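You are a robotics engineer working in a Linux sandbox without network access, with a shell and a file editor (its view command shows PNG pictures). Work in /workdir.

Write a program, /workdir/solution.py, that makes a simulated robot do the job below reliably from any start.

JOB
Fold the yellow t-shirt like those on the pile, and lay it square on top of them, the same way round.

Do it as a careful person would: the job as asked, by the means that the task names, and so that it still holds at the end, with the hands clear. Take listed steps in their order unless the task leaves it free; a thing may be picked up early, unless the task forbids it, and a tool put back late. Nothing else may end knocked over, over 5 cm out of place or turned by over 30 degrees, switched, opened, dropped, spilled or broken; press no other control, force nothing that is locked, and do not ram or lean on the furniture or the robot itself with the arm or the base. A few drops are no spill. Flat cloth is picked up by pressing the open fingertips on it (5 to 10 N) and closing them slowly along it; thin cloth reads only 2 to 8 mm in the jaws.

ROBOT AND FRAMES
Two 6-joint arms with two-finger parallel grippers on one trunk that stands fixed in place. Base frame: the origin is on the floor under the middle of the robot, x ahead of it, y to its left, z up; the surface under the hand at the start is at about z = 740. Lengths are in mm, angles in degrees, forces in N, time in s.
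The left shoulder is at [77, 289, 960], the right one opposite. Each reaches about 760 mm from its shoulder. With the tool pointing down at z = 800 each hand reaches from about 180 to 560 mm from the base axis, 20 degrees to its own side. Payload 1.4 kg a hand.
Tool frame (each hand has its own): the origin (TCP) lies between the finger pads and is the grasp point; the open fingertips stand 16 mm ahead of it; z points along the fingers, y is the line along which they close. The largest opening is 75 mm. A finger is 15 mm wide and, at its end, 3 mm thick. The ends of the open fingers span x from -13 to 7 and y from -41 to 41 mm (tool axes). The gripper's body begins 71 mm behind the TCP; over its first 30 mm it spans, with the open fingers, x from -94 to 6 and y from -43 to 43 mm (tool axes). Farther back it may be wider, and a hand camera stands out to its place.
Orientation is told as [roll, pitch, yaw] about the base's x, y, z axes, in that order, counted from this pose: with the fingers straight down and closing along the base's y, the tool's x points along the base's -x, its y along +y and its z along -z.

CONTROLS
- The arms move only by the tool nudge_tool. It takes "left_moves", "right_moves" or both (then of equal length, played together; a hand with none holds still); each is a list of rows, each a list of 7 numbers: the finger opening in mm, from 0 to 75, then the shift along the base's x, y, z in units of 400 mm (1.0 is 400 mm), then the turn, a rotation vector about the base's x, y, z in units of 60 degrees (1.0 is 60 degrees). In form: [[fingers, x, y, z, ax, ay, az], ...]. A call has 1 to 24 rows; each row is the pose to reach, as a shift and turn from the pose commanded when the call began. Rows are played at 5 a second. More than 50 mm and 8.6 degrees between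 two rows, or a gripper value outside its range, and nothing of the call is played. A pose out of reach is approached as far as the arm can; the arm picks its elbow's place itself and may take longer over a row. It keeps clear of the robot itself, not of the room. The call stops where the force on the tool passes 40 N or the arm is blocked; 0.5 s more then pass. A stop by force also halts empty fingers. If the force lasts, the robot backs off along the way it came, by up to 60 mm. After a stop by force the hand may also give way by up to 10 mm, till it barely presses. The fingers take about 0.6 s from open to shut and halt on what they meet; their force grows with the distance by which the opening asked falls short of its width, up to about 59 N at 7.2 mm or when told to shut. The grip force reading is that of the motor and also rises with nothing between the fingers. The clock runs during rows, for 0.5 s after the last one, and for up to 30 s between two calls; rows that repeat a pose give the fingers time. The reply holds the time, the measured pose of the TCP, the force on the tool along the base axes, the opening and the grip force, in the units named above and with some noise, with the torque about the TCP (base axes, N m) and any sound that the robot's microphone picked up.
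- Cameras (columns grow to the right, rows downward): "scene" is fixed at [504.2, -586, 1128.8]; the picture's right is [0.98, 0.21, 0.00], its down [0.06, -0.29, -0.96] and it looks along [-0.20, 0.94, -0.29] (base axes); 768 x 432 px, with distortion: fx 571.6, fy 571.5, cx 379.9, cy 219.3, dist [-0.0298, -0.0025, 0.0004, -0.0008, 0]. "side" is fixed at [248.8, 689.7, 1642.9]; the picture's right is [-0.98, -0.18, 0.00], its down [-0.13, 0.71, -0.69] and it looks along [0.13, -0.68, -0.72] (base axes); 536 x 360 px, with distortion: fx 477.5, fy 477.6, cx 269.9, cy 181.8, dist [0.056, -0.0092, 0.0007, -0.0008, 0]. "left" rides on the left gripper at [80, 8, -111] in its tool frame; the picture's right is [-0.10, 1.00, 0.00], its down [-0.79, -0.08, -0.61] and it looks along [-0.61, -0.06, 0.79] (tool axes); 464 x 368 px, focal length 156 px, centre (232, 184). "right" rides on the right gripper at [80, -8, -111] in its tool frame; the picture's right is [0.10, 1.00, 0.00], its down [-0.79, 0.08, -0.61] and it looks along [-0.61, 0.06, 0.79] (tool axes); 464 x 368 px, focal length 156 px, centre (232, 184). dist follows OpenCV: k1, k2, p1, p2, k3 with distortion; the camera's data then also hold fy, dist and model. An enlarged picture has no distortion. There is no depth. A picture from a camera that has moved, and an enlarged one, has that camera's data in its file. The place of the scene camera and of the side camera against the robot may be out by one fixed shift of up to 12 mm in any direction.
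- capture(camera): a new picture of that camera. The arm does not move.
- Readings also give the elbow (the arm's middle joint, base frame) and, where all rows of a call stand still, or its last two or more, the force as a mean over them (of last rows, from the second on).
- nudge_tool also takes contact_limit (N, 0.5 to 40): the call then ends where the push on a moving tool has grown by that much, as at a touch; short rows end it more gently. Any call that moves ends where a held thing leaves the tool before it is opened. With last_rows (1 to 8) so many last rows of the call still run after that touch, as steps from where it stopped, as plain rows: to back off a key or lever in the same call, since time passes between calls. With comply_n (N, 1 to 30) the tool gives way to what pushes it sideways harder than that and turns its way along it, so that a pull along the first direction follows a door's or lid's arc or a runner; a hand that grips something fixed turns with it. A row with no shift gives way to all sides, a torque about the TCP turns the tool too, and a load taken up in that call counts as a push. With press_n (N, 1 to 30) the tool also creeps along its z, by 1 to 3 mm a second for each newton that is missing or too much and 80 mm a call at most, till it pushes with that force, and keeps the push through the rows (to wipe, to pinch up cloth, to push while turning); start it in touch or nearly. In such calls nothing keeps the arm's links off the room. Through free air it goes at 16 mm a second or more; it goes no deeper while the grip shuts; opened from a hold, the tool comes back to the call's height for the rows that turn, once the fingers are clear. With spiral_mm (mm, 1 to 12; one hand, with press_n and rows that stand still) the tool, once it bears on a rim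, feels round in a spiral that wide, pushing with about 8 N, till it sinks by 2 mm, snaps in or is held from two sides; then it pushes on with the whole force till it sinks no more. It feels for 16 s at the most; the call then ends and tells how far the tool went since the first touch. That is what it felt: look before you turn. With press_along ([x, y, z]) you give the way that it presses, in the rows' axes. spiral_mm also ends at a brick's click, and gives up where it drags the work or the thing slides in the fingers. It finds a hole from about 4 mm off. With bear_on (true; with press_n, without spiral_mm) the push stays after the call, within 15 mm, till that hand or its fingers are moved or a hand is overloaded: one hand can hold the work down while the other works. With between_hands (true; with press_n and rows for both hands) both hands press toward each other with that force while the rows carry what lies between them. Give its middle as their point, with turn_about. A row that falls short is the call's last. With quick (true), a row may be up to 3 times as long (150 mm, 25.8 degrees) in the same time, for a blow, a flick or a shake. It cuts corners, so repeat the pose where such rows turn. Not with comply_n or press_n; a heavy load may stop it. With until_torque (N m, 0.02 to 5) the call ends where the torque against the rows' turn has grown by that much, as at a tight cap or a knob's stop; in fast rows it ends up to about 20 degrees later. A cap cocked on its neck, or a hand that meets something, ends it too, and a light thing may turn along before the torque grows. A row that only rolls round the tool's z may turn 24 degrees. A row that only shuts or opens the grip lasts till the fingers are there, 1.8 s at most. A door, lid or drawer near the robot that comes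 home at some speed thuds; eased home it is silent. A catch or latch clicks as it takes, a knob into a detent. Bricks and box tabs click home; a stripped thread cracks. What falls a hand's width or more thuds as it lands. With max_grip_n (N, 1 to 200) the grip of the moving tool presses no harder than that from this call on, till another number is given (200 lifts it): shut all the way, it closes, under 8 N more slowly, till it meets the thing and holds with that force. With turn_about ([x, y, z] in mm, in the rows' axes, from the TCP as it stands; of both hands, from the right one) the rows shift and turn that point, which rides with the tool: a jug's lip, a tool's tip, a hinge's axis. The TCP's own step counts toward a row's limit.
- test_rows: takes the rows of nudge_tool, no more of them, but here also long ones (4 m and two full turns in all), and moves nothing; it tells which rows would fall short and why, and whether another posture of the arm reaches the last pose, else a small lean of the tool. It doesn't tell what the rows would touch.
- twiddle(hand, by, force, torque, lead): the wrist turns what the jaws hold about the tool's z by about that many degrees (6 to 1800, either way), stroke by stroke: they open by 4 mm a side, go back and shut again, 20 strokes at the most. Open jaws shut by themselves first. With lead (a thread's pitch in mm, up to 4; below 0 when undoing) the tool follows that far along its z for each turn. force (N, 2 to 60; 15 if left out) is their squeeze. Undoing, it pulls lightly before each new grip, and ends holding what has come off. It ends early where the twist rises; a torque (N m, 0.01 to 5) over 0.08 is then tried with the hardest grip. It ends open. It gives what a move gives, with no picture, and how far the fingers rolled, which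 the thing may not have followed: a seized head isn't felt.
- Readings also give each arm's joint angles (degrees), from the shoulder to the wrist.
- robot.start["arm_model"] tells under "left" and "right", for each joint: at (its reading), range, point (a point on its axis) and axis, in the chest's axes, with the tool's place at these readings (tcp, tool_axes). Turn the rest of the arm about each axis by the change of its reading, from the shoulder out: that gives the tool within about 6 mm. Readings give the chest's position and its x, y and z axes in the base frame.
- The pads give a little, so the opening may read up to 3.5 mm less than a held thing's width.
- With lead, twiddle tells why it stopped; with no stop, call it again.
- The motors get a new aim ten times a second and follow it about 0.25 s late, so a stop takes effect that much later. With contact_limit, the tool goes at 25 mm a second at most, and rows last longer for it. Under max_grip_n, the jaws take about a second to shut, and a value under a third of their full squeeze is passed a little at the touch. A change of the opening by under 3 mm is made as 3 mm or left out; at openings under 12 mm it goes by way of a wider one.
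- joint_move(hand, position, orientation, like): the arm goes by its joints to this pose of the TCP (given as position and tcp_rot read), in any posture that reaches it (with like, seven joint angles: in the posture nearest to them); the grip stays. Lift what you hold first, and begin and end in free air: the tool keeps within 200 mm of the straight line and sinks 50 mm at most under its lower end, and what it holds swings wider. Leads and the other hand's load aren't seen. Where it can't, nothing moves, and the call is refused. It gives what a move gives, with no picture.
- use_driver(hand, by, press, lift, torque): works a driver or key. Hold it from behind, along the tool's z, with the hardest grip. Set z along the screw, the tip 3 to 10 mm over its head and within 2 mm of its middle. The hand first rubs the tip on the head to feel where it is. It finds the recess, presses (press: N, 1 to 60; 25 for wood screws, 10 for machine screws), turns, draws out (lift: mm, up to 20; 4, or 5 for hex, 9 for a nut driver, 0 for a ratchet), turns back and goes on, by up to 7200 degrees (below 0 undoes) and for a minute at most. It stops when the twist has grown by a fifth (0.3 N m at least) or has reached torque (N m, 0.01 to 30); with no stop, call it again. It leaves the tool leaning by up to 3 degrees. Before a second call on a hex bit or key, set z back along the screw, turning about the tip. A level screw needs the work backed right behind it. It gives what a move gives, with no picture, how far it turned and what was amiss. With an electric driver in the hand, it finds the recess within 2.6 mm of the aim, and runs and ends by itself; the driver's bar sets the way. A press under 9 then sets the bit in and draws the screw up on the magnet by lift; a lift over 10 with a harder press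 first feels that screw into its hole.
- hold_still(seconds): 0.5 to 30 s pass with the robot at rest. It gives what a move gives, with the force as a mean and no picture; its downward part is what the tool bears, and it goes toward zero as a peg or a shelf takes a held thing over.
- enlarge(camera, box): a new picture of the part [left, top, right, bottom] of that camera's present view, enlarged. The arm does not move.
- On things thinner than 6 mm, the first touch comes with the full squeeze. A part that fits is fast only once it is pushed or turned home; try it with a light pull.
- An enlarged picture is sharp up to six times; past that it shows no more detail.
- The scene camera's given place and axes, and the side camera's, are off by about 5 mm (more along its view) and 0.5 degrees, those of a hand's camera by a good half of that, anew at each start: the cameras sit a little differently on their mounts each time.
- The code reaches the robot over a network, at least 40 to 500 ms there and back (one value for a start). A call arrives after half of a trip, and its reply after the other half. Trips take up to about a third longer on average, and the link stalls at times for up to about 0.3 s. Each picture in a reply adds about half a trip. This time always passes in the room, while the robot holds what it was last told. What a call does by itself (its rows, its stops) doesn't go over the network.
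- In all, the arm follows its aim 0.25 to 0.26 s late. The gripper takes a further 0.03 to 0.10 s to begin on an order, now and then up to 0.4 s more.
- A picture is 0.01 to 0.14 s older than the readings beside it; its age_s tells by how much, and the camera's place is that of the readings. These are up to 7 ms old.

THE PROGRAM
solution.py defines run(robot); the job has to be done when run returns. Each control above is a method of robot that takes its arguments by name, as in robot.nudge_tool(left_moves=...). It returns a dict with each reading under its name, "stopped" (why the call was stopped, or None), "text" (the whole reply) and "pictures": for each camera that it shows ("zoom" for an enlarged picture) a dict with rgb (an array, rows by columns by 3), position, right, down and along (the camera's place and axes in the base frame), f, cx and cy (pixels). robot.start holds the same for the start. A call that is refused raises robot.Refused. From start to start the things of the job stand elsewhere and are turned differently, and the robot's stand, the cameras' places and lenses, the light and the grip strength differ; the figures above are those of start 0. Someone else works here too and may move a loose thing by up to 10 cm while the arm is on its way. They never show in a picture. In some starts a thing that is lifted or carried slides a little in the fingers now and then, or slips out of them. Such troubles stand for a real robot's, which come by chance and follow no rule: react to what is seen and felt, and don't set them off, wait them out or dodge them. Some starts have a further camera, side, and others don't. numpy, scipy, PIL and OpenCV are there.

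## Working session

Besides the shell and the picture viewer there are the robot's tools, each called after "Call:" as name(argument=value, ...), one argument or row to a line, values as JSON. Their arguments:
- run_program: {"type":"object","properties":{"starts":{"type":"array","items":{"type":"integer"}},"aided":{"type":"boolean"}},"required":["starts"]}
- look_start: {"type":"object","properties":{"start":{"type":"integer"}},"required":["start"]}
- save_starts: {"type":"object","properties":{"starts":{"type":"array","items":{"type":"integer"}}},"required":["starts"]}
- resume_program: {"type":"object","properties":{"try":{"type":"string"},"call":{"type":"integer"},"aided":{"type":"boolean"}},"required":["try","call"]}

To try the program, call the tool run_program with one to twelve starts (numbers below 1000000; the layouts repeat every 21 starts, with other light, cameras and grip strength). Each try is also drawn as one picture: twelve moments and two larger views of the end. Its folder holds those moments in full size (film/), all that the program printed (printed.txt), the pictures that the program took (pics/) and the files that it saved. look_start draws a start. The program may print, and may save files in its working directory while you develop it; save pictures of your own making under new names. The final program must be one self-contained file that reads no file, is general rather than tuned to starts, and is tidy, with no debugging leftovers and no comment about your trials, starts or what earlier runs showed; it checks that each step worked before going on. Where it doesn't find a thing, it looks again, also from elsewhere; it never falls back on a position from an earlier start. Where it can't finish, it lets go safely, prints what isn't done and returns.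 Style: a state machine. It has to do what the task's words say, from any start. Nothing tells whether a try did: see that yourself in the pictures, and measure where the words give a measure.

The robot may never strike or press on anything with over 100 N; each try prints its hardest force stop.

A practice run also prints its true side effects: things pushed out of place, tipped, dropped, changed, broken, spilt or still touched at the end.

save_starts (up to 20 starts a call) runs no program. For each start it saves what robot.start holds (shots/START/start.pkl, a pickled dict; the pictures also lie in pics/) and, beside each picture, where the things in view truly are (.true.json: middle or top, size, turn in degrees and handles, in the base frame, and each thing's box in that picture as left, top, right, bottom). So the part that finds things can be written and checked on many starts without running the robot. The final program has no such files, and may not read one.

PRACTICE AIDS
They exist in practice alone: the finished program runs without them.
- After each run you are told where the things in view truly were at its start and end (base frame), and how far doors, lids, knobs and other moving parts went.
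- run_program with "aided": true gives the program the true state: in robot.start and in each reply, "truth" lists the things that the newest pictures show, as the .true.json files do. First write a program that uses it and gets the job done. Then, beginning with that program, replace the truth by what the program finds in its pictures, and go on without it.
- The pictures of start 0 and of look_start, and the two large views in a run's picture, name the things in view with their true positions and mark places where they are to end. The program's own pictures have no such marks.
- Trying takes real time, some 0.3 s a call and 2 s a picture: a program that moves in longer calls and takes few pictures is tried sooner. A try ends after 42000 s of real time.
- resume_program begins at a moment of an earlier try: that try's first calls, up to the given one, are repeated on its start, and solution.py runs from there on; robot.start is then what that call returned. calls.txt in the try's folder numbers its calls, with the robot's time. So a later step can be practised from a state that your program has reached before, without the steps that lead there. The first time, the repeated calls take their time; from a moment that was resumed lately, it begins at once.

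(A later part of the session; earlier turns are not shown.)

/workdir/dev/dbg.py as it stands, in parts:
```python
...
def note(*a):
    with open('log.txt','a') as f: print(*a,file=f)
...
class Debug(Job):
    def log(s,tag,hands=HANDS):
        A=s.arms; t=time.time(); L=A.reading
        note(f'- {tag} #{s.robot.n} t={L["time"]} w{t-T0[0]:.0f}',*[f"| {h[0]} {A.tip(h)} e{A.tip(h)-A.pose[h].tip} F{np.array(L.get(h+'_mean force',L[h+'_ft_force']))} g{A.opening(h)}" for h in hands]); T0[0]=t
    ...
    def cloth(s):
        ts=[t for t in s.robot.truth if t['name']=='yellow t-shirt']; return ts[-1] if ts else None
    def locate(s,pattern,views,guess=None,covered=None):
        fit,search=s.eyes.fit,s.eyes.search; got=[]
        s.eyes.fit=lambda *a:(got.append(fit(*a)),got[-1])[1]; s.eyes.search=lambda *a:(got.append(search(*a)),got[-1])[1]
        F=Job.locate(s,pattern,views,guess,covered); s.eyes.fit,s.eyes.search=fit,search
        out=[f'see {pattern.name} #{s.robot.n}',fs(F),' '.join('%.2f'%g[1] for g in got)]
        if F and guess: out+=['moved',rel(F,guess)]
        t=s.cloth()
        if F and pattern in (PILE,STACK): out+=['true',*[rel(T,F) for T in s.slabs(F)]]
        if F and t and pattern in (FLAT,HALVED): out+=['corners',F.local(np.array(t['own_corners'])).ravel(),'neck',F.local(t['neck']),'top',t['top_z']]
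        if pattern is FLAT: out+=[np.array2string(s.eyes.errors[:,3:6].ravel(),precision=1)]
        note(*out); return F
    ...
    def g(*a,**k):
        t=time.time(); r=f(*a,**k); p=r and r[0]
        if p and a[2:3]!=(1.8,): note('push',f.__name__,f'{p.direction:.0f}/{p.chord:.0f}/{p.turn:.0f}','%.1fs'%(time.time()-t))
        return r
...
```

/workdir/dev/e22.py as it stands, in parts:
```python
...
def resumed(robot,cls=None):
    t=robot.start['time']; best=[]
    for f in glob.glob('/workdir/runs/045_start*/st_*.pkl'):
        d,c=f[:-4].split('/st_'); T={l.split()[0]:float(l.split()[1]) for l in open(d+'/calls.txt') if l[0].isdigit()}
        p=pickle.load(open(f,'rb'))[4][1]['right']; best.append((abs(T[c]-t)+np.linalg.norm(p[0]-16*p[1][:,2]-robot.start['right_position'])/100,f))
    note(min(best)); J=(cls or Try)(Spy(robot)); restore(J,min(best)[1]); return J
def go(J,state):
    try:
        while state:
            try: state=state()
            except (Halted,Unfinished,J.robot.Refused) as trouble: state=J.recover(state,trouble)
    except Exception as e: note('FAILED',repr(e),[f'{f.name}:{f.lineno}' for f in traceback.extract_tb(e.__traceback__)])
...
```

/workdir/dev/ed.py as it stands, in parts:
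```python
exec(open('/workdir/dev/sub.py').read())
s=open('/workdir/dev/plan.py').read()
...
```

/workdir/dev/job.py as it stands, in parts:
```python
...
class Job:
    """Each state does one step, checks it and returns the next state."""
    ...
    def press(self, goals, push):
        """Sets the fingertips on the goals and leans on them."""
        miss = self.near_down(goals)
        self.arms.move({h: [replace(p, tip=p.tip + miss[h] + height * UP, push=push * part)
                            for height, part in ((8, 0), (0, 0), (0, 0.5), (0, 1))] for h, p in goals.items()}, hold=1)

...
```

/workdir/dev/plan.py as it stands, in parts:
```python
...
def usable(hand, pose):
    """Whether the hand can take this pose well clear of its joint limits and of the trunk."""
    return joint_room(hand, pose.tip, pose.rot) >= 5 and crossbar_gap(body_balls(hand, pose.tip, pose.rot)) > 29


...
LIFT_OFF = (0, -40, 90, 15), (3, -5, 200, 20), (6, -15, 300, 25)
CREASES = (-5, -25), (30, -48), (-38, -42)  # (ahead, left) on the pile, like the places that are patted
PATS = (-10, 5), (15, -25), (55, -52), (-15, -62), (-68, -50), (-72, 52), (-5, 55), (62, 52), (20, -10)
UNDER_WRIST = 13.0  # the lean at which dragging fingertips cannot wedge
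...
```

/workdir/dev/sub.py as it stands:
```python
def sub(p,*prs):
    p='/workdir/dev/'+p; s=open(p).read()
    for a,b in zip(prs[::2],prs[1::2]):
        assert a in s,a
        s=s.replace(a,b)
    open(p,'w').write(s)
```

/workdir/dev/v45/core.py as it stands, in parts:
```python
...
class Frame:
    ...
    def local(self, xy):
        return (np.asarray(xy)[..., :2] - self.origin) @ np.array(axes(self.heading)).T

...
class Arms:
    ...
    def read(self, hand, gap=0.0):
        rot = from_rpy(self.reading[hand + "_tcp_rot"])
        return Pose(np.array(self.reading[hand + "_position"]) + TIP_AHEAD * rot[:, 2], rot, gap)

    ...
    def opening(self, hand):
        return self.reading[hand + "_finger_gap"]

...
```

```bash
cd /workdir; cat dev/pp2.py; grep -n "LAY_DOWN =\|FOLD_OVER =\|LIFT_OFF =\|TWIST\|usable" dev/plan.py
```

```text
import sys,time; args=sys.argv[1:]; __name__='x'
exec(open('/workdir/dev/fake.py').read())
if args[2]=='old': exec(open('/tmp/plan_old.py').read())
if 'A' in args[2]:
    def bounds_for(pile, home): return np.array([min(185, home.at(*PILE_CORNERS.T)[:, 0].min() - 15), min(home.origin[1] - 175, -470, pile.at(*PILE_CORNERS.T)[:, 1].min())])
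if 'B' in args[2]: PUSH_SIDES+=(135.,)
if 'S' in args[2]:
    def push_home(pile, home, within, spare=0.0):
        bounds, possible = bounds_for(pile, home), {}
        for first, *others in islice(push_pairs(pile, home.toward(FOLDING_PLACE, 0.04), within), 6000):
            key = first.direction, first.chord, first.turn
            if key not in possible:
                possible[key] = first.path(bounds, 2)
            others += [replace(push, start=Frame(push.start.origin + spare * shift, push.start.heading + spare * turn))
                       for push in others for shift, turn in ((np.array([1, 0]), 0), (np.array([-.5, 1]), 0.5)) if spare]
            if possible[key] and all(push.path(bounds, 2) for push in others) and (path := first.path(bounds, 8)):
                return first, path
if 'G' in args[2]:
    def push_round(pile, home):
        near=Frame(np.array([min(home.origin[0],420),home.origin[1]]),home.heading)
        def remaining(push):
            end = push.frame(1)
            return how_far(np.linalg.norm(near.origin - end.origin), wrap(home.heading - end.heading))
        pushes = [Push(pile, side, chord, turn) for side in PUSH_SIDES for chord in (45, 70, 90, 140, 200)
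                  for turn in range(-64, 65, 8) if chord >= shortest(side, turn)]
        paths = ((push, push.path(bounds_for(pile, home), 8)) for push in sorted(pushes, key=remaining))
        options = list(islice(((push, path) for push, path in paths if path), 30))
        leading_home = ((push, path) for spare in (20,0) for push, path in options if push_home(push.frame(1), home, 2.0, spare))
        return next(chain(leading_home, options), None)
LO,HI={'all':([305,-500,-35],[560,-245,36]),'hard':([490,-320,-5],[560,-240,36]),'l11':([535,-262,9],[550,-250,16]),'far':([500,-470,-35],[565,-340,36])}[args[3]]
fs=lambda F:'(%.0f %.0f %.0f)'%(*F.origin,F.heading); R=[]
for k in range(int(args[0]),int(args[1])):
    rng=np.random.default_rng(k)
    while True:
        s=rng.uniform(LO,HI)
        if np.hypot(*s[:2])<700: break
    home=Frame(s[:2],s[2]); F=Frame(np.array([435,-200.])+rng.normal(0,6,2),-64+rng.normal(0,2)); out=[]; end='X'; T=0
    for n in range(10):
        if F.near(home,22+4*min(n,4),14+2*min(n,4)): end=''; break
        t=time.time(); r=push_home(F,home,2.6,20) or push_home(F,home,2.6)
        if not r and F.near(home,38,22): end='~'; break
        if not r: r=push_round(F,home); out.append('O')
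        T=max(T,time.time()-t)
        if not r: break
        p=r[0]; G=p.frame(1); sd=6+p.chord/80; F=Frame(G.origin+rng.normal(0,sd,2),G.heading+rng.normal(0,3.5+abs(p.turn)/20)); out.append(f'{p.direction:.0f}/{p.chord:.0f}/{p.turn:.0f}'+fs(F))
    R.append([n,np.linalg.norm(F.origin-home.origin),abs(F.heading-home.heading),T,end=='X'])
    if end=='X' or n>6: print(k,end,fs(home),*out[:9],flush=True)
print(args[2:],np.mean(R,0).round(2),np.max(R,0).round(1))
9:def usable(hand, pose):
76:        return next((pose for pose in poses if usable("right", pose)), None)
161:TWIST = 4.5  # makes up for the collar end, which spreads to the right when it is let go
164:LAY_DOWN = (6, -35, 346, 25), (6, -88, 335, 25), (6, 5, 248, 23), (2, 98, 162, 22)
165:FOLD_OVER = (1, 71, 151, 18), (0, 8, 99, 15), (-1, -45, 44, 15), (-2, -81, 12, 15)
166:LIFT_OFF = (0, -40, 90, 15), (3, -5, 200, 20), (6, -15, 300, 25)
226:    heading = pile.heading + TWIST
```

```bash
cd /workdir; export OMP_NUM_THREADS=1 OPENBLAS_NUM_THREADS=1; head -12 dev/fake.py; (time timeout 280 python3 dev/pp2.py 0 30 n hard) 2>&1 | grep -v "^$\|user\|sys"; sed -i 's/pose.tip, pose.rot)) > 29/pose.tip, pose.rot)) > 33/' dev/plan.py; dev/mk.sh dev/core.py dev/see.py dev/plan.py dev/job.py; timeout 280 python3 dev/pp2.py 0 30 n hard
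```

```text
"""dry run of the job: kinematic fake robot with perfect vision"""
import sys,pickle,json,glob,os,numpy as np
for f in ('core','see','plan','job'): exec(open(f'/workdir/dev/{f}.py').read())
src=open('/workdir/dev/cal.py').read(); exec(src[src.index('def things'):src.index('CAM=')])
H=HANDS; SEEN=set(); Rot=Rotation
class Fake:
    class Refused(Exception): pass
    def __init__(s,i):
        s.start=pickle.load(open(f'/workdir/shots/{i}/start.pkl','rb')); s.i=i; s.st=dict(s.start); s.worst=np.full(4,999.)
        s.p={h:np.array(s.st[h+'_position']) for h in H}; s.R={h:from_rpy(s.st[h+'_tcp_rot']) for h in H}
    def nudge_tool(s,left_moves=None,right_moves=None,**kw):
        M={h:m for h,m in (('left',left_moves),('right',right_moves)) if m}
3 X (496 -301 28) O 315/140/48(427 -344 -22) 90/180/8(509 -171 -15) O 315/70/16(550 -230 -3) O 270/70/24(558 -296 19) O 270/45/0(579 -340 20)
['n', 'hard'] [ 3.33 18.49  4.96  1.87  0.03] [ 5.  91.6 13.8  7.2  1. ]
real	1m17.111s
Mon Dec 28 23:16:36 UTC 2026
3 X (496 -301 28) O 315/140/48(427 -344 -22) 90/180/8(509 -171 -15) O 315/70/16(550 -230 -3) O 270/70/24(558 -296 19) O 270/45/0(579 -340 20)
['n', 'hard'] [ 3.37 17.49  5.    1.75  0.03] [ 5.  91.6 13.8  7.1  1. ]
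```

```bash
cd /workdir; python3 - <<'E'
exec(open('/workdir/dev/sub.py').read())
sub('plan.py','LAY_DOWN = (6, -35, 346, 25), (6, -88, 335, 25), (6, 5, 248, 23), (2, 98, 162, 22)','LAY_DOWN = (11, -35, 346, 25), (11, -88, 335, 25), (11, 5, 248, 23), (7, 98, 162, 22)',
'FOLD_OVER = (1, 71, 151, 18), (0, 8, 99, 15), (-1, -45, 44, 15), (-2, -81, 12, 15)','FOLD_OVER = (6, 71, 151, 18), (5, 8, 99, 15), (4, -45, 44, 15), (3, -81, 12, 15)',
'LIFT_OFF = (0, -40, 90, 15), (3, -5, 200, 20), (6, -15, 300, 25)','LIFT_OFF = (5, -40, 90, 15), (8, -5, 200, 20), (11, -15, 300, 25)',
'CREASES = (-5, -25), (30, -48), (-38, -42)','CREASES = (0, -25), (35, -48), (-33, -42)',
'PATS = (-10, 5), (15, -25), (55, -52), (-15, -62), (-68, -50), (-72, 52), (-5, 55), (62, 52), (20, -10)','PATS = (-5, 5), (20, -25), (60, -52), (-10, -62), (-63, -50), (-67, 52), (0, 55), (67, 52), (25, -10)')
E
cat > dev/e26.py <<'E'
import __main__
Full=[c for c in Debug.__subclasses__()][0]
class Try2(Full):
    def pinch(s,goals,least):
        F=s.halved or s.shirt; first=s.halved is None; press=s.press; n=[0]; opening=s.arms.opening
        def pr(g,push):
            n[0]+=1
            if n[0]==1 and first: g={**g,'right':replace(g['right'],gap=27.)}
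            press(g,push)
        def shape():
            s.robot.capture(camera='scene'); t=s.cloth(); note('   own',F.local(np.array(t['own_corners'])).ravel(),'neck',F.local(t['neck']))
        s.press=pr; s.arms.opening=lambda h:opening(h)*(0.1 if h=='right' and n[0]==1 and FORCE[first] else 1)
        r=Job.pinch(s,goals,least); del s.press,s.arms.opening; s.log('pinched',goals); shape(); return r
FORCE={True:True,False:True}
def run(robot):
    J=resumed(robot,Try2); go(J,J.grip_shirt)
E
dev/mk.sh dev/core.py dev/see.py dev/plan.py dev/job.py dev/dbg.py dev/e18.py dev/e22.py dev/e26.py
```

```text
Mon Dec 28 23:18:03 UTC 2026
```

Call:
resume_program(
  try="045_start52508",
  call=4,
  aided=true,
)

```text
start 52508: the program ran to its end; ended at 262 s after 98 calls; force stops 0; side effects: none; picture: runs/061_start52508/film.png
truly, at the start (base frame, mm): yellow t-shirt middle [501.0, 146.0, 742.0], its own corners (two of the hem, then the upper outer ends) [[250.0, 281.0, 742.0], [293.0, -49.0, 742.0], [647.0, -90.0, 743.0], [582.0, 411.0, 743.0]], the middle of its top edge [702.0, 172.0, 742.0], 100% lying open; folded yellow t-shirt middle [453.0, -330.0, 771.0], turned -88.0 degrees; folded yellow t-shirt middle [451.0, -327.0, 750.0], turned -91.0 degrees
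truly, at the end (base frame, mm): yellow t-shirt middle [432.0, -314.0, 795.0], its own corners (two of the hem, then the upper outer ends) [[486.0, -345.0, 783.0], [530.0, -333.0, 783.0], [466.0, -277.0, 797.0], [409.0, -352.0, 783.0]], the middle of its top edge [553.0, -310.0, 783.0], 27% lying open; folded yellow t-shirt middle [454.0, -311.0, 771.0], turned -94.0 degrees; folded yellow t-shirt middle [452.0, -318.0, 750.0], turned -96.0 degrees
```

```bash
cd /workdir; d=$(ls -d runs/061_*); cat $d/log.txt | cut -c1-260; python3 -c "
import cv2,numpy as np
cv2.imwrite('/workdir/dev/t.png',np.hstack([cv2.imread('$d/'+n+'.png') for n in ('raw','fold','end')]))"
```

```text
(np.float64(0.04390277352428411), '/workdir/runs/045_start52508/st_4.pkl')
== grip_shirt
see shirt #6 (491 137 8) 0.64 1.00 moved (7 -8 0) corners [-219.  175. -222. -157.  123. -246.  127.  259.] neck [214.   6.] top 748.0 [ 0.8 -0.5 -4.7 -3.3  0.4 -1.9]
- pressed #8 t=15.3 w31 | l [468. 280. 739.] e[-6. -2. -5.] F[ 2.  0. 10.] g40.0 | r [507.  -8. 741.] e[-3. -3. -3.] F[ 6.  2. 12.] g2.7300000000000004
- opening #10 t=22.0 w110 | r [507.  -7. 741.] e[-3. -2. -3.] F[-7. -4.  5.] g0.0
- pressed #14 t=27.9 w91 | r [507.  -8. 740.] e[-4.  4. -1.] F[-10.  -3.  11.] g29.4
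- pinched #16 t=34.8 w281 | l [473. 279. 741.] e[-2. -4. -4.] F[-4. -2.  3.] g4.4 | r [507.  -7. 742.] e[-4.  5.  2.] F[-10.  -4.   1.] g3.4
   own [-202.  177. -206. -156.  110. -246.  116.  258.] neck [202.   4.]
== halve
- opening #20 t=47.8 w168 | l [544. 329. 752.] e[-0. -5. -0.] F[-13.  -3.   1.] g3.9 | r [314. 151. 752.] e[ 2. -1. -0.] F[2. 2. 4.] g3.4
== check_halved
see halved shirt #24 (488 165 -51) 0.79 0.98 moved (-3 -1 1) corners [  93.  161.   93. -148.  -10. -189.   13.  180.] neck [112.   7.] top 771.0
== draw_pile
see pile #26 (444 -326 2) 0.86 1.00 moved (-5 9 -2) true (7 -2 -3) (9 -5 0)
see pile #28 (448 -328 3) 0.83 1.00 moved (4 -3 1) true (3 1 -4) (5 -2 -1)
- pressed #30 t=64.6 w55 | r [ 443. -325.  775.] e[ -5.   3. -10.] F[ 1.  1. 11.] g74.9
== draw_pile
see pile #34 (444 -206 -27) 0.89 0.94 moved (11 -13 10) true (3 7 -3) (9 0 0)
see pile #36 (445 -210 -29) 0.78 0.91 moved (3 -3 -1) true (-0 10 -1) (6 3 2)
- pressed #38 t=80.1 w31 | l [ 410. -130.  772.] e[-10.   6. -14.] F[ 1. -2.  7.] g0.0 | r [ 471. -278.  774.] e[ -4.  -1. -11.] F[ 3. -1.  7.] g0.0
== draw_pile
see pile #42 (433 -204 -62) 0.89 0.98 moved (10 -14 8) true (-1 5 -2) (2 6 -0)
KEEP halved 42
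== grip_halved
see halved shirt #44 (486 167 -52) 0.83 0.88 moved (-3 -0 -1) corners [  93.  164.  100. -145.   -2. -189.   12.  181.] neck [116.  10.] top 771.0
see halved shirt #47 (496 160 -52) 0.82 0.94 moved (12 3 0) corners [  82.  160.   87. -149.  -15. -192.    1.  178.] neck [104.   6.] top 771.0
- pressed #49 t=101.4 w68 | l [375. 175. 746.] e[-2.  1. -2.] F[-1.  4. 12.] g55.6 | r [454.  70. 744.] e[-1. -5. -2.] F[-7. -6. 11.] g5.59
- opening #51 t=108.0 w143 | r [453.  75. 745.] e[-2. -0. -1.] F[-9. -6.  4.] g0.6000000000000001
- pressed #55 t=113.6 w106 | r [452.  69. 743.] e[-5. -3. -4.] F[-5. -4. 13.] g29.9
- pinched #57 t=120.4 w135 | l [382. 174. 748.] e[ 5. -0. -1.] F[-1. -0.  3.] g6.5 | r [455.  72. 745.] e[-2.  0. -3.] F[-8. -5.  4.] g5.2
   own [  88.  145.   80. -146.  -10. -192.    6.  166.] neck [105. -15.]
== fold_onto_pile
ST a L [-139.   -4.  336.] R [ -8.   5. 345.] hemL [ 20. -21.  99.] slvL [-53.  20.  30.] neck [ 47.   8. 273.] c [-61.   9. 240.] hemR [ 41.  -5. 290.] slvR [-27. -19. 214.]
- opening #66 t=150.6 w496 | l [ 323. -163.  799.] e[8. 4. 5.] F[2. 0. 3.] g4.4 | r [ 390. -276.  795.] e[3. 3. 1.] F[ 6.  1. -0.] g4.7
see pile #70 (426 -202 -59) 0.79 0.63 moved (-4 -6 2) true (4 11 -5) (7 10 -3)
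RAW pile err (-2 -5 0) stack (-6 -10 3) print (-2 -4 3) 1.00 over 16 own [ 34. -33.  76. -18.  11.  37. -42. -43.] cor [  93.  -92.  106.   60. -114.   88.  -93.  -92.] neck [95.  5.] c [-23.  -3.] 799.0 top 833.0 open 0.26
KEEP raw 70
== smooth
== inspect
see pile #81 (425 -209 -58) 0.75 0.66 moved (1 -10 4) true (-1 15 -6) (3 15 -4)
ON pile err (-3 -5 0) stack (-2 -15 4) print (5 -3 6) 1.00 over 14 own [ 34. -33.  77. -17.  11.  35. -43. -43.] cor [  96.  -93.  106.   64. -116.   85.  -87.  -96.] neck [98.  8.] c [-22.  -3.] 794.0 top 821.0 open 0.28
KEEP laid 81
== return_pile
see pile #83 (424 -211 -58) 0.75 0.73 moved (1 -1 -0) true (-2 17 -6) (2 16 -4)
push push_home 315/150/40 0.0s
== return_pile
see pile #89 (400 -376 -35) 0.73 0.67 moved (-34 -28 -16) true (8 15 -5) (13 10 -3)
push push_home 90/110/16 0.0s
== return_pile
see pile #95 (442 -282 -13) 0.73 0.68 moved (-5 -7 5) true (10 -1 -6) (13 3 -4)
push push_home 270/37/13 0.0s
== return_pile
see pile #101 (440 -316 -1) 0.74 0.68 moved (2 3 -0) true (12 -1 -5) (14 6 -3)
OFF pile err (-14 -6 3) stack (-14 -6 3) print (7 -3 7) 1.00 over 8 own [ 34. -32.  77. -17.  10.  35. -42. -44.] cor [ -87.  -97.   97.  -92.  106.   65. -117.   82.] neck [99.  8.] c [-22.  -5.] 795.0 top 822.0 open 0.27
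END (8 7 -8) (10 14 -6)
== park
```

View /workdir/dev/t.png

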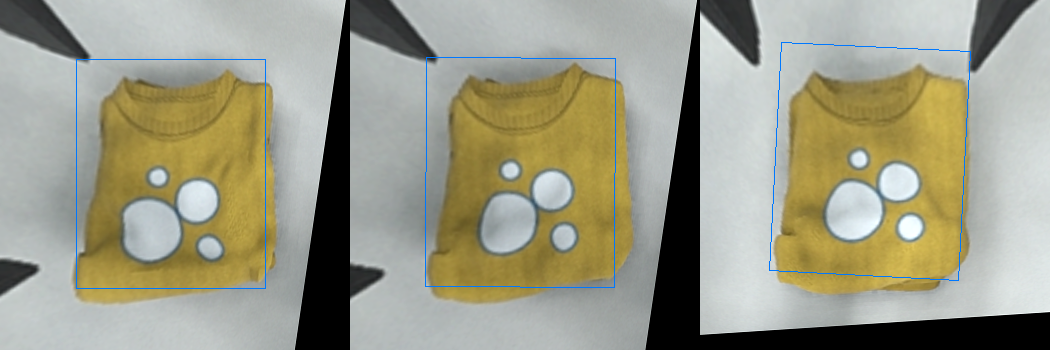

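```bash
cd /workdir; grep -h "^OFF" runs/033_*/log.txt runs/035_*/log.txt | sed -E 's/.*over/over/' | cut -c1-220; grep -h "^ST a" runs/035_*/log.txt | cut -c1-200
```

```text
over 2 own [ 68. -39.  71. -27.  32.  42.   2. -50.] cor [ -97.  -84.   79. -101.  112.   59.  -98.   70.] neck [103.  -9.] c [-5. -3.] 797.0 top 827.0
over 6 own [ 79.  -3.  90. -43.  25.  39.   5. -38.] cor [  83. -101.  101.   85. -101.   97. -112.  -81.] neck [ 99. -14.] c [-9.  1.] 794.0 top 823.0
over 6 own [ 88.  -3.  95. -40.  18.  33.   8. -47.] cor [-95. -88.  87. -98. 111.  80. -96.  77.] neck [104. -11.] c [-4. -1.] 796.0 top 827.0
over -0 own [ 76. -13. 100. -34.  26.  49.  -2. -53.] cor [-100.  -75.   87.  -95.  105.   86.  -85.  107.] neck [103.  -3.] c [-6.  5.] 794.0 top 818.0
over 6 own [ 77. -20.  71. -45.  23.  46.  22. -28.] cor [ 97. -88. 102.  70. -94.  74. -96. -80.] neck [105.  -4.] c [-5.  2.] 797.0 top 823.0
over 4 own [ 72.  -4.  92. -44.  25.  38.   7. -52.] cor [  77.  -96.   92.   88. -106.   64. -111.  -85.] neck [93. -1.] c [-14.  -2.] 796.0 top 839.0
over 4 own [ 68. -21.  92. -65.  22.  37. -29. -46.] cor [-100.  -91.   95.  -93.   90.   78. -112.   93.] neck [89. -1.] c [-17.  -1.] 794.0 top 819.0
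over 10 own [ 89.  -9.  98. -40.  26.  32.  10. -44.] cor [ -94.  -82.   98.  -92.  104.   88. -101.   85.] neck [106. -11.] c [-1. -1.] 795.0 top 823.0
over 2 own [ 81. -10.  96. -59.   9.  41.  16. -42.] cor [ 90. -83. 103.  84. -90.  92. -94. -88.] neck [ 90. -12.] c [-7.  3.] 797.0 top 826.0
over 14 own [ 74. -16. 105. -65.  33.  36.   6. -40.] cor [101. -98. 110.  70. -90.  97. -97. -87.] neck [107.  -8.] c [-3.  1.] 795.0 top 821.0
over 8 own [ 89. -11.  86. -40.  36.  56.  25. -43.] cor [ 92. -95. 120.  76. -91.  75. -95. -71.] neck [105. -20.] c [4. 6.] 797.0 top 828.0
over 10 own [ 61. -26.  82. -43.  38.  25.  -3. -50.] cor [  81. -106.  100.   85. -115.   76. -104.  -83.] neck [99. -3.] c [-10.  -2.] 796.0 top 822.0
over 4 own [ 78. -19.  84. -34.  15.  41. -11. -66.] cor [-105.  -98.   93.  -88.  103.   79. -109.   87.] neck [100.   0.] c [-13.  -3.] 792.0 top 811.0 open 0.27
over 4 own [ 71. -22.  93. -30.  19.  39. -31. -65.] cor [-110.  -86.   93.  -88.  102.   70. -112.   93.] neck [92.  6.] c [-17.  -0.] 792.0 top 812.0 open 0.27
over 12 own [ 65. -20.  91. -32.   9.  31. -20. -49.] cor [-106.  -87.   97.  -82.   91.   92. -109.   98.] neck [94. 13.] c [-17.   3.] 792.0 top 814.0 open 0.28
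over 2 own [ 90.  12.  95. -32.  23.  48.  19. -48.] cor [-107.  -88.   90.  -96.   93.   95. -108.   80.] neck [101.  -5.] c [-9.  2.] 793.0 top 815.0 open 0.28
over 2 own [ 66. -13.  76. -40.  15.  41. -28. -48.] cor [  74.  -94.  103.   67. -111.   95. -115.  -81.] neck [91. 13.] c [-18.   2.] 793.0 top 812.0 open 0.27
over 4 own [ 95.  -1.  88. -38.  26.  42. -10. -41.] cor [-98. -87.  81. -98. 111.  79. -96.  98.] neck [96.  5.] c [-8.  4.] 793.0 top 815.0 open 0.27
over 6 own [ 69. -23.  87. -38.  20.  34. -23. -60.] cor [  82.  -99.  101.   77. -107.   88. -103.  -84.] neck [99.  7.] c [-12.  -1.] 792.0 top 816.0 open 0.27
over 2 own [ 74. -10.  89. -17.  24.  45.   0. -58.] cor [  88.  -95.  102.   83.  -97.  100. -107.  -83.] neck [100.   2.] c [-12.   3.] 792.0 top 814.0 open 0.27
over 2 own [ 82. -21.  96. -39.   8.  37.  23. -45.] cor [  87.  -94.  107.   87. -105.   63. -111.  -85.] neck [ 97. -11.] c [-7. -1.] 794.0 top 817.0 open 0.27
over 6 own [ 68.  -1.  76. -16.   5.  57.  -8. -43.] cor [  88.  -87.   96.   86. -108.   94. -106.  -92.] neck [97. -3.] c [-16.   6.] 792.0 top 814.0 open 0.28
over 6 own [ 61. -17.  90. -22.  19.  27. -20. -47.] cor [  80.  -94.   96.   79. -114.   95. -115.  -79.] neck [97.  1.] c [-17.   2.] 793.0 top 812.0 open 0.29
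over 2 own [ 78. -11. 104. -58.  24.  32. -11. -40.] cor [ -93.  -89.   99.  -96.  104.   78. -109.   88.] neck [100.   2.] c [-8.  1.] 794.0 top 817.0 open 0.27
ST a L [-145.   -3.  336.] R [-11.   6. 343.] hemL [ 32. -10. 101.] slvL [-40.  20.  26.] neck [ 39.  11. 277.] c [-67.   9. 237.] hemR [ 32. -10. 297.] slvR [-41. -19. 215.]
ST a L [-140.    4.  340.] R [ -7.  10. 344.] hemL [ 32.   0. 104.] slvL [-57.  35.  29.] neck [ 33.  12. 276.] c [-67.  14. 241.] hemR [ 41.  -5. 295.] slvR [-33. -21. 220.]
ST a L [-138.    4.  337.] R [ -4.  13. 343.] hemL [31.  3. 92.] slvL [-58.  40.  26.] neck [ 37.  20. 272.] c [-67.  17. 239.] hemR [ 28.   6. 305.] slvR [-35. -15. 225.]
ST a L [-138.    7.  341.] R [ -9.  13. 344.] hemL [ 41.   4. 112.] slvL [-33.  23.  39.] neck [ 44.  17. 294.] c [-61.  14. 245.] hemR [ 44.  -8. 309.] slvR [-28. -14. 212.]
ST a L [-147.    1.  337.] R [-10.   9. 344.] hemL [26. 14. 99.] slvL [-63.  46.  32.] neck [ 31.  28. 276.] c [-69.  11. 240.] hemR [ 21.   1. 312.] slvR [-33. -13. 220.]
ST a L [-142.    0.  340.] R [ -6.   6. 342.] hemL [ 47.  -1. 108.] slvL [-42.  50.  31.] neck [ 39.  22. 282.] c [-58.  14. 240.] hemR [ 40.  -1. 304.] slvR [-23. -27. 211.]
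ST a L [-144.   -2.  338.] R [-10.  10. 345.] hemL [28. -0. 97.] slvL [-52.  40.  28.] neck [ 38.  20. 274.] c [-64.  16. 239.] hemR [ 20.  11. 303.] slvR [-24. -29. 223.]
ST a L [-136.    1.  339.] R [ -9.  15. 349.] hemL [ 46.  -8. 117.] slvL [-19.  23.  32.] neck [ 46.  14. 290.] c [-55.  15. 241.] hemR [ 44.  -1. 304.] slvR [-19. -18. 218.]
ST a L [-140.    5.  340.] R [ -4.   9. 345.] hemL [ 52.  -8. 112.] slvL [-8. 42. 34.] neck [ 41.  18. 293.] c [-55.  16. 240.] hemR [ 48.  -4. 308.] slvR [-39. -13. 217.]
ST a L [-142.    7.  339.] R [ -9.  10. 345.] hemL [ 30.   9. 105.] slvL [-35.  42.  35.] neck [ 42.  17. 287.] c [-64.  16. 242.] hemR [ 30.   7. 296.] slvR [-39. -16. 207.]
ST a L [-147.   -9.  339.] R [-14.   4. 345.] hemL [ 34. -18.  99.] slvL [-38.  29.  26.] neck [ 37.  10. 280.] c [-64.   6. 238.] hemR [ 28. -16. 295.] slvR [-34. -39. 223.]
ST a L [-142.   -2.  340.] R [-10.   8. 347.] hemL [ 42.  -9. 105.] slvL [-28.  34.  37.] neck [ 39.  14. 291.] c [-58.  11. 244.] hemR [ 46. -10. 331.] slvR [-30. -31. 223.]
```

```bash
cd /workdir; export OMP_NUM_THREADS=1 OPENBLAS_NUM_THREADS=1; dev/mk.sh dev/core.py dev/see.py dev/plan.py dev/job.py; diff dev/v45/solution.py solution.py; python3 dev/fake.py 0 1 2 3 8 10 11 14 15 17 18 20 2>&1 | cut -c1-200; awk 'length>120' solution.py
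```

```text
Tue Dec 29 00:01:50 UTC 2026
523c523
<     return joint_room(hand, pose.tip, pose.rot) >= 5 and crossbar_gap(body_balls(hand, pose.tip, pose.rot)) > 29
---
>     return joint_room(hand, pose.tip, pose.rot) >= 5 and crossbar_gap(body_balls(hand, pose.tip, pose.rot)) > 33
559c559
< PUSH_HEIGHT = 7.0
---
> PUSH_HEIGHT = 11.0
676,680c676,680
< LAY_DOWN = (6, -35, 346, 25), (6, -88, 335, 25), (6, 5, 248, 23), (2, 98, 162, 22)
< FOLD_OVER = (1, 71, 151, 18), (0, 8, 99, 15), (-1, -45, 44, 15), (-2, -81, 12, 15)
< LIFT_OFF = (0, -40, 90, 15), (3, -5, 200, 20), (6, -15, 300, 25)
< CREASES = (-5, -25), (30, -48), (-38, -42)  # (ahead, left) on the pile, like the places that are patted
< PATS = (-10, 5), (15, -25), (55, -52), (-15, -62), (-68, -50), (-72, 52), (-5, 55), (62, 52), (20, -10)
---
> LAY_DOWN = (11, -35, 346, 25), (11, -88, 335, 25), (11, 5, 248, 23), (7, 98, 162, 22)
> FOLD_OVER = (6, 71, 151, 18), (5, 8, 99, 15), (4, -45, 44, 15), (3, -81, 12, 15)
> LIFT_OFF = (5, -40, 90, 15), (8, -5, 200, 20), (11, -15, 300, 25)
> CREASES = (0, -25), (35, -48), (-33, -42)  # (ahead, left) on the pile, like the places that are patted
> PATS = (-5, 5), (20, -25), (60, -52), (-10, -62), (-63, -50), (-67, 52), (0, 55), (67, 52), (25, -10)
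929,931c929,931
<         """Gathers the cloth between the fingers; a hand that gets too little tries again, else both let go."""
<         for push, wider in ((7, 0), (9, 10), (10, 18)):
<             self.press({h: replace(p, gap=p.gap + wider) for h, p in goals.items()}, push)
---
>         """Gathers the cloth between the fingers; a hand that gets too little gathers a bit more, else both let go."""
>         for push, most in ((7, 75), (9, 32), (10, 36)):
>             self.press({h: replace(p, gap=min(p.gap, most)) for h, p in goals.items()}, push)
0 192 [ 3.  2. 24. 44.] 2; 1 210 [ 1.  2. 24. 44.] 3; 2 187 [ 4.  2. 24. 44.] 2; 3 186 [ 4.  2. 24. 44.] 2; 8 173 [ 3.  2. 23. 44.] 1; 10 179 [ 2.  2. 28. 44.] 2; 11 206 [ 4.  2. 24. 44.] 3; 14 191 [ 
```

Call:
run_program(
  starts=[73500,73501,73502,73503,73508,73510,73511,73514,73515,73517,73518,73520],
)

```text
start 73500: the program ran to its end; ended at 232 s after 87 calls; force stops 0; side effects: none; picture: runs/062_start73500/film.png
truly, at the start (base frame, mm): yellow t-shirt middle [469.0, 71.0, 742.0], its own corners (two of the hem, then the upper outer ends) [[229.0, 225.0, 742.0], [247.0, -107.0, 742.0], [597.0, -175.0, 743.0], [571.0, 329.0, 743.0]], the middle of its top edge [672.0, 82.0, 742.0], 100% lying open; folded yellow t-shirt middle [460.0, -406.0, 771.0], turned -65.0 degrees; folded yellow t-shirt middle [457.0, -405.0, 750.0], turned -67.0 degrees
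truly, at the end (base frame, mm): yellow t-shirt middle [436.0, -404.0, 794.0], its own corners (two of the hem, then the upper outer ends) [[502.0, -412.0, 783.0], [530.0, -385.0, 783.0], [439.0, -349.0, 796.0], [454.0, -444.0, 783.0]], the middle of its top edge [550.0, -364.0, 783.0], 27% lying open; folded yellow t-shirt middle [447.0, -401.0, 771.0], turned -72.0 degrees; folded yellow t-shirt middle [446.0, -397.0, 750.0], turned -73.0 degrees

start 73501: the program ran to its end; ended at 240 s after 86 calls; force stops 0; side effects: none; picture: runs/062_start73501/film.png
truly, at the start (base frame, mm): yellow t-shirt middle [438.0, -22.0, 742.0], its own corners (two of the hem, then the upper outer ends) [[182.0, 103.0, 742.0], [238.0, -225.0, 742.0], [594.0, -252.0, 742.0], [508.0, 246.0, 743.0]], the middle of its top edge [638.0, 12.0, 742.0], 100% lying open; folded yellow t-shirt middle [479.0, -461.0, 771.0], turned -68.0 degrees; folded yellow t-shirt middle [476.0, -457.0, 750.0], turned -71.0 degrees
truly, at the end (base frame, mm): yellow t-shirt middle [461.0, -450.0, 794.0], its own corners (two of the hem, then the upper outer ends) [[539.0, -444.0, 783.0], [569.0, -466.0, 783.0], [474.0, -404.0, 791.0], [481.0, -502.0, 783.0]], the middle of its top edge [570.0, -406.0, 783.0], 27% lying open; folded yellow t-shirt middle [470.0, -447.0, 771.0], turned -73.0 degrees; folded yellow t-shirt middle [474.0, -442.0, 750.0], turned -81.0 degrees

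start 73502: the program ran to its end; ended at 219 s after 81 calls; force stops 0; side effects: none; picture: runs/062_start73502/film.png
truly, at the start (base frame, mm): yellow t-shirt middle [509.0, 69.0, 742.0], its own corners (two of the hem, then the upper outer ends) [[323.0, 285.0, 742.0], [245.0, -38.0, 742.0], [562.0, -203.0, 743.0], [679.0, 288.0, 743.0]], the middle of its top edge [706.0, 22.0, 742.0], 100% lying open; folded yellow t-shirt middle [335.0, -360.0, 771.0], turned -66.0 degrees; folded yellow t-shirt middle [332.0, -359.0, 750.0], turned -68.0 degrees
truly, at the end (base frame, mm): yellow t-shirt middle [348.0, -354.0, 791.0], its own corners (two of the hem, then the upper outer ends) [[425.0, -368.0, 783.0], [470.0, -380.0, 783.0], [375.0, -313.0, 791.0], [338.0, -409.0, 783.0]], the middle of its top edge [458.0, -317.0, 786.0], 29% lying open; folded yellow t-shirt middle [356.0, -350.0, 771.0], turned -80.0 degrees; folded yellow t-shirt middle [358.0, -342.0, 750.0], turned -83.0 degrees

start 73503: the program ran to its end; ended at 218 s after 79 calls; force stops 0; side effects: none; picture: runs/062_start73503/film.png
truly, at the start (base frame, mm): yellow t-shirt middle [546.0, 49.0, 742.0], its own corners (two of the hem, then the upper outer ends) [[313.0, 213.0, 742.0], [317.0, -120.0, 742.0], [664.0, -202.0, 743.0], [658.0, 302.0, 743.0]], the middle of its top edge [749.0, 51.0, 742.0], 100% lying open; folded yellow t-shirt middle [378.0, -323.0, 771.0], turned -71.0 degrees; folded yellow t-shirt middle [376.0, -317.0, 750.0], turned -74.0 degrees
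truly, at the end (base frame, mm): yellow t-shirt middle [350.0, -323.0, 793.0], its own corners (two of the hem, then the upper outer ends) [[433.0, -335.0, 783.0], [460.0, -353.0, 783.0], [379.0, -282.0, 791.0], [326.0, -358.0, 783.0]], the middle of its top edge [458.0, -304.0, 792.0], 27% lying open; folded yellow t-shirt middle [356.0, -328.0, 771.0], turned -84.0 degrees; folded yellow t-shirt middle [359.0, -323.0, 750.0], turned -86.0 degrees

start 73508: the program ran to its end; ended at 231 s after 87 calls; force stops 0; side effects: none; picture: runs/062_start73508/film.png
truly, at the start (base frame, mm): yellow t-shirt middle [501.0, 146.0, 742.0], its own corners (two of the hem, then the upper outer ends) [[250.0, 281.0, 742.0], [293.0, -49.0, 742.0], [647.0, -90.0, 743.0], [582.0, 411.0, 743.0]], the middle of its top edge [702.0, 172.0, 742.0], 100% lying open; folded yellow t-shirt middle [453.0, -330.0, 771.0], turned -88.0 degrees; folded yellow t-shirt middle [451.0, -327.0, 750.0], turned -91.0 degrees
truly, at the end (base frame, mm): yellow t-shirt middle [434.0, -325.0, 791.0], its own corners (two of the hem, then the upper outer ends) [[507.0, -346.0, 783.0], [551.0, -365.0, 783.0], [467.0, -280.0, 797.0], [437.0, -376.0, 783.0]], the middle of its top edge [548.0, -320.0, 786.0], 28% lying open; folded yellow t-shirt middle [446.0, -330.0, 771.0], turned -91.0 degrees; folded yellow t-shirt middle [446.0, -338.0, 750.0], turned -98.0 degrees

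start 73510: the program ran to its end; ended at 271 s after 86 calls; force stops 0; side effects: none; picture: runs/062_start73510/film.png
truly, at the start (base frame, mm): yellow t-shirt middle [434.0, -86.0, 742.0], its own corners (two of the hem, then the upper outer ends) [[187.0, 56.0, 742.0], [221.0, -275.0, 742.0], [574.0, -325.0, 743.0], [521.0, 177.0, 743.0]], the middle of its top edge [636.0, -64.0, 742.0], 100% lying open; folded yellow t-shirt middle [433.0, -454.0, 771.0], turned -79.0 degrees; folded yellow t-shirt middle [432.0, -445.0, 750.0], turned -82.0 degrees
truly, at the end (base frame, mm): yellow t-shirt middle [424.0, -432.0, 791.0], its own corners (two of the hem, then the upper outer ends) [[504.0, -422.0, 783.0], [536.0, -448.0, 783.0], [455.0, -386.0, 795.0], [437.0, -471.0, 783.0]], the middle of its top edge [536.0, -414.0, 785.0], 29% lying open; folded yellow t-shirt middle [437.0, -435.0, 771.0], turned -81.0 degrees; folded yellow t-shirt middle [439.0, -429.0, 750.0], turned -86.0 degrees

start 73511: the program ran to its end; ended at 238 s after 85 calls; force stops 0; side effects: none; picture: runs/062_start73511/film.png
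truly, at the start (base frame, mm): yellow t-shirt middle [507.0, 160.0, 742.0], its own corners (two of the hem, then the upper outer ends) [[230.0, 227.0, 742.0], [355.0, -81.0, 742.0], [708.0, -31.0, 742.0], [518.0, 437.0, 742.0]], the middle of its top edge [695.0, 236.0, 742.0], 100% lying open; folded yellow t-shirt middle [539.0, -257.0, 771.0], turned -78.0 degrees; folded yellow t-shirt middle [538.0, -248.0, 750.0], turned -81.0 degrees
truly, at the end (base frame, mm): yellow t-shirt middle [536.0, -235.0, 794.0], its own corners (two of the hem, then the upper outer ends) [[617.0, -246.0, 783.0], [581.0, -274.0, 795.0], [557.0, -190.0, 797.0], [557.0, -278.0, 783.0]], the middle of its top edge [641.0, -211.0, 783.0], 26% lying open; folded yellow t-shirt middle [540.0, -234.0, 771.0], turned -84.0 degrees; folded yellow t-shirt middle [543.0, -234.0, 750.0], turned -86.0 degrees

start 73514: the program ran to its end; ended at 228 s after 79 calls; force stops 0; side effects: none; picture: runs/062_start73514/film.png
truly, at the start (base frame, mm): yellow t-shirt middle [496.0, -11.0, 742.0], its own corners (two of the hem, then the upper outer ends) [[268.0, 160.0, 742.0], [261.0, -173.0, 742.0], [606.0, -266.0, 743.0], [614.0, 239.0, 743.0]], the middle of its top edge [699.0, -15.0, 742.0], 100% lying open; folded yellow t-shirt middle [449.0, -402.0, 771.0], turned -81.0 degrees; folded yellow t-shirt middle [449.0, -394.0, 750.0], turned -84.0 degrees
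truly, at the end (base frame, mm): yellow t-shirt middle [431.0, -392.0, 794.0], its own corners (two of the hem, then the upper outer ends) [[517.0, -404.0, 783.0], [473.0, -418.0, 794.0], [448.0, -345.0, 797.0], [456.0, -437.0, 783.0]], the middle of its top edge [543.0, -391.0, 785.0], 27% lying open; folded yellow t-shirt middle [429.0, -393.0, 771.0], turned -86.0 degrees; folded yellow t-shirt middle [431.0, -388.0, 750.0], turned -89.0 degrees

start 73515: the program ran to its end; ended at 279 s after 86 calls; force stops 0; side effects: none; picture: runs/062_start73515/film.png
truly, at the start (base frame, mm): yellow t-shirt middle [515.0, -30.0, 742.0], its own corners (two of the hem, then the upper outer ends) [[267.0, 111.0, 742.0], [303.0, -220.0, 742.0], [656.0, -268.0, 743.0], [602.0, 234.0, 743.0]], the middle of its top edge [717.0, -8.0, 742.0], 100% lying open; folded yellow t-shirt middle [484.0, -490.0, 771.0], turned -69.0 degrees; folded yellow t-shirt middle [482.0, -487.0, 750.0], turned -71.0 degrees
truly, at the end (base frame, mm): yellow t-shirt middle [473.0, -466.0, 792.0], its own corners (two of the hem, then the upper outer ends) [[563.0, -465.0, 783.0], [555.0, -479.0, 787.0], [493.0, -429.0, 792.0], [478.0, -520.0, 783.0]], the middle of its top edge [583.0, -430.0, 787.0], 28% lying open; folded yellow t-shirt middle [479.0, -469.0, 771.0], turned -78.0 degrees; folded yellow t-shirt middle [482.0, -459.0, 750.0], turned -82.0 degrees

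start 73517: the program ran to its end; ended at 239 s after 79 calls; force stops 0; side effects: none; picture: runs/062_start73517/film.png
truly, at the start (base frame, mm): yellow t-shirt middle [519.0, 61.0, 742.0], its own corners (two of the hem, then the upper outer ends) [[250.0, 156.0, 742.0], [343.0, -164.0, 742.0], [699.0, -150.0, 743.0], [559.0, 335.0, 743.0]], the middle of its top edge [714.0, 117.0, 742.0], 100% lying open; folded yellow t-shirt middle [465.0, -377.0, 771.0], turned -114.0 degrees; folded yellow t-shirt middle [463.0, -368.0, 750.0], turned -117.0 degrees
truly, at the end (base frame, mm): yellow t-shirt middle [459.0, -368.0, 794.0], its own corners (two of the hem, then the upper outer ends) [[532.0, -409.0, 783.0], [537.0, -426.0, 783.0], [510.0, -341.0, 798.0], [445.0, -408.0, 783.0]], the middle of its top edge [563.0, -411.0, 780.0], 26% lying open; folded yellow t-shirt middle [458.0, -363.0, 771.0], turned -111.0 degrees; folded yellow t-shirt middle [457.0, -356.0, 750.0], turned -114.0 degrees

start 73518: the program ran to its end; ended at 235 s after 80 calls; force stops 0; side effects: none; picture: runs/062_start73518/film.png
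truly, at the start (base frame, mm): yellow t-shirt middle [484.0, -5.0, 742.0], its own corners (two of the hem, then the upper outer ends) [[257.0, 168.0, 742.0], [248.0, -165.0, 742.0], [592.0, -261.0, 743.0], [606.0, 244.0, 743.0]], the middle of its top edge [687.0, -11.0, 742.0], 100% lying open; folded yellow t-shirt middle [407.0, -454.0, 771.0], turned -83.0 degrees; folded yellow t-shirt middle [407.0, -446.0, 750.0], turned -85.0 degrees
truly, at the end (base frame, mm): yellow t-shirt middle [394.0, -440.0, 794.0], its own corners (two of the hem, then the upper outer ends) [[481.0, -448.0, 783.0], [495.0, -471.0, 783.0], [414.0, -402.0, 797.0], [396.0, -469.0, 782.0]], the middle of its top edge [509.0, -431.0, 791.0], 28% lying open; folded yellow t-shirt middle [400.0, -442.0, 771.0], turned -88.0 degrees; folded yellow t-shirt middle [400.0, -438.0, 750.0], turned -90.0 degrees

start 73520: the program ran to its end; ended at 227 s after 79 calls; force stops 0; side effects: none; picture: runs/062_start73520/film.png
truly, at the start (base frame, mm): yellow t-shirt middle [463.0, -2.0, 742.0], its own corners (two of the hem, then the upper outer ends) [[190.0, 80.0, 742.0], [298.0, -235.0, 742.0], [654.0, -203.0, 743.0], [488.0, 273.0, 743.0]], the middle of its top edge [655.0, 64.0, 742.0], 100% lying open; folded yellow t-shirt middle [444.0, -389.0, 771.0], turned -95.0 degrees; folded yellow t-shirt middle [442.0, -390.0, 750.0], turned -97.0 degrees
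truly, at the end (base frame, mm): yellow t-shirt middle [437.0, -376.0, 794.0], its own corners (two of the hem, then the upper outer ends) [[550.0, -375.0, 783.0], [528.0, -433.0, 785.0], [474.0, -348.0, 797.0], [437.0, -415.0, 783.0]], the middle of its top edge [537.0, -388.0, 801.0], 26% lying open; folded yellow t-shirt middle [436.0, -379.0, 771.0], turned -98.0 degrees; folded yellow t-shirt middle [435.0, -382.0, 750.0], turned -100.0 degrees
```

```bash
cd /workdir; mkdir -p dev/v62; cp dev/{core,see,plan,job}.py solution.py dev/v62/; cat > dev/truth_062.txt <<'E'
73500 436 -404 794 550 -364 447 -401 -72 446 -397 -73
73501 461 -450 794 570 -406 470 -447 -73 474 -442 -81
73502 348 -354 791 458 -317 356 -350 -80 358 -342 -83
73503 350 -323 793 458 -304 356 -328 -84 359 -323 -86
73508 434 -325 791 548 -320 446 -330 -91 446 -338 -98
73510 424 -432 791 536 -414 437 -435 -81 439 -429 -86
73511 536 -235 794 641 -211 540 -234 -84 543 -234 -86
73514 431 -392 794 543 -391 429 -393 -86 431 -388 -89
73515 473 -466 792 583 -430 479 -469 -78 482 -459 -82
73517 459 -368 794 563 -411 458 -363 -111 457 -356 -114
73518 394 -440 794 509 -431 400 -442 -88 400 -438 -90
73520 437 -376 794 537 -388 436 -379 -98 435 -382 -100
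E
export OMP_NUM_THREADS=1 OPENBLAS_NUM_THREADS=1; cat runs/062_*/printed.txt; python3 dev/rp.py 062
```

```text
73500 L0 mid [-11.   1.] z 794.0 neck [109.   3.] print turn -1 fit 0.93 seen size [225. 185.] over 2 | pile off 14 mm -6 deg | pushes 2 
73501 L1 mid [-9. -0.] z 794.0 neck [108.  10.] print turn -3 fit 0.98 seen size [226. 183.] over 4 | pile off 15 mm -10 deg | pushes 3 
73502 L2 mid [-9. -3.] z 791.0 neck [106.  15.] print turn 6 fit 1.00 seen size [231. 197.] over 14 | pile off 31 mm -15 deg | pushes 1 
73503 L3 mid [-5.  6.] z 793.0 neck [104.  13.] print turn 3 fit 1.00 seen size [228. 188.] over 4 | pile off 18 mm -12 deg | pushes 2 
73508 L8 mid [-12.   5.] z 791.0 neck [102.  12.] print turn 3 fit 1.00 seen size [231. 191.] over 8 | pile off 12 mm -7 deg | pushes 2 
73510 L10 mid [-12.   5.] z 791.0 neck [101.   5.] print turn 3 fit 1.00 seen size [222. 194.] over 8 | pile off 17 mm -4 deg | pushes 3 
73511 L11 mid [-4. -1.] z 794.0 neck [103.  12.] print turn -2 fit 0.85 seen size [205. 187.] over 4 | pile off 15 mm -5 deg | pushes 3 
73514 L14 mid [2. 1.] z 794.0 neck [114.  -6.] print turn -5 fit 1.00 seen size [233. 188.] over 4 | pile off 19 mm -5 deg | pushes 2 
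73515 L15 mid [-5.  4.] z 792.0 neck [110.  17.] print turn 3 fit 1.00 seen size [231. 189.] over 4 | pile off 28 mm -11 deg | pushes 3 
73517 L17 mid [ 3. -4.] z 794.0 neck [115.  -7.] print turn -4 fit 0.89 seen size [228. 180.] over 8 | pile off 13 mm 3 deg | pushes 2 
73518 L18 mid [-6.  2.] z 794.0 neck [109.   7.] print turn -2 fit 1.00 seen size [236. 187.] over 10 | pile off 11 mm -5 deg | pushes 2 
73520 L20 mid [1. 3.] z 794.0 neck [101.   5.] print turn -0 fit 0.97 seen size [231. 191.] over 8 | pile off 11 mm -3 deg | pushes 2 
```

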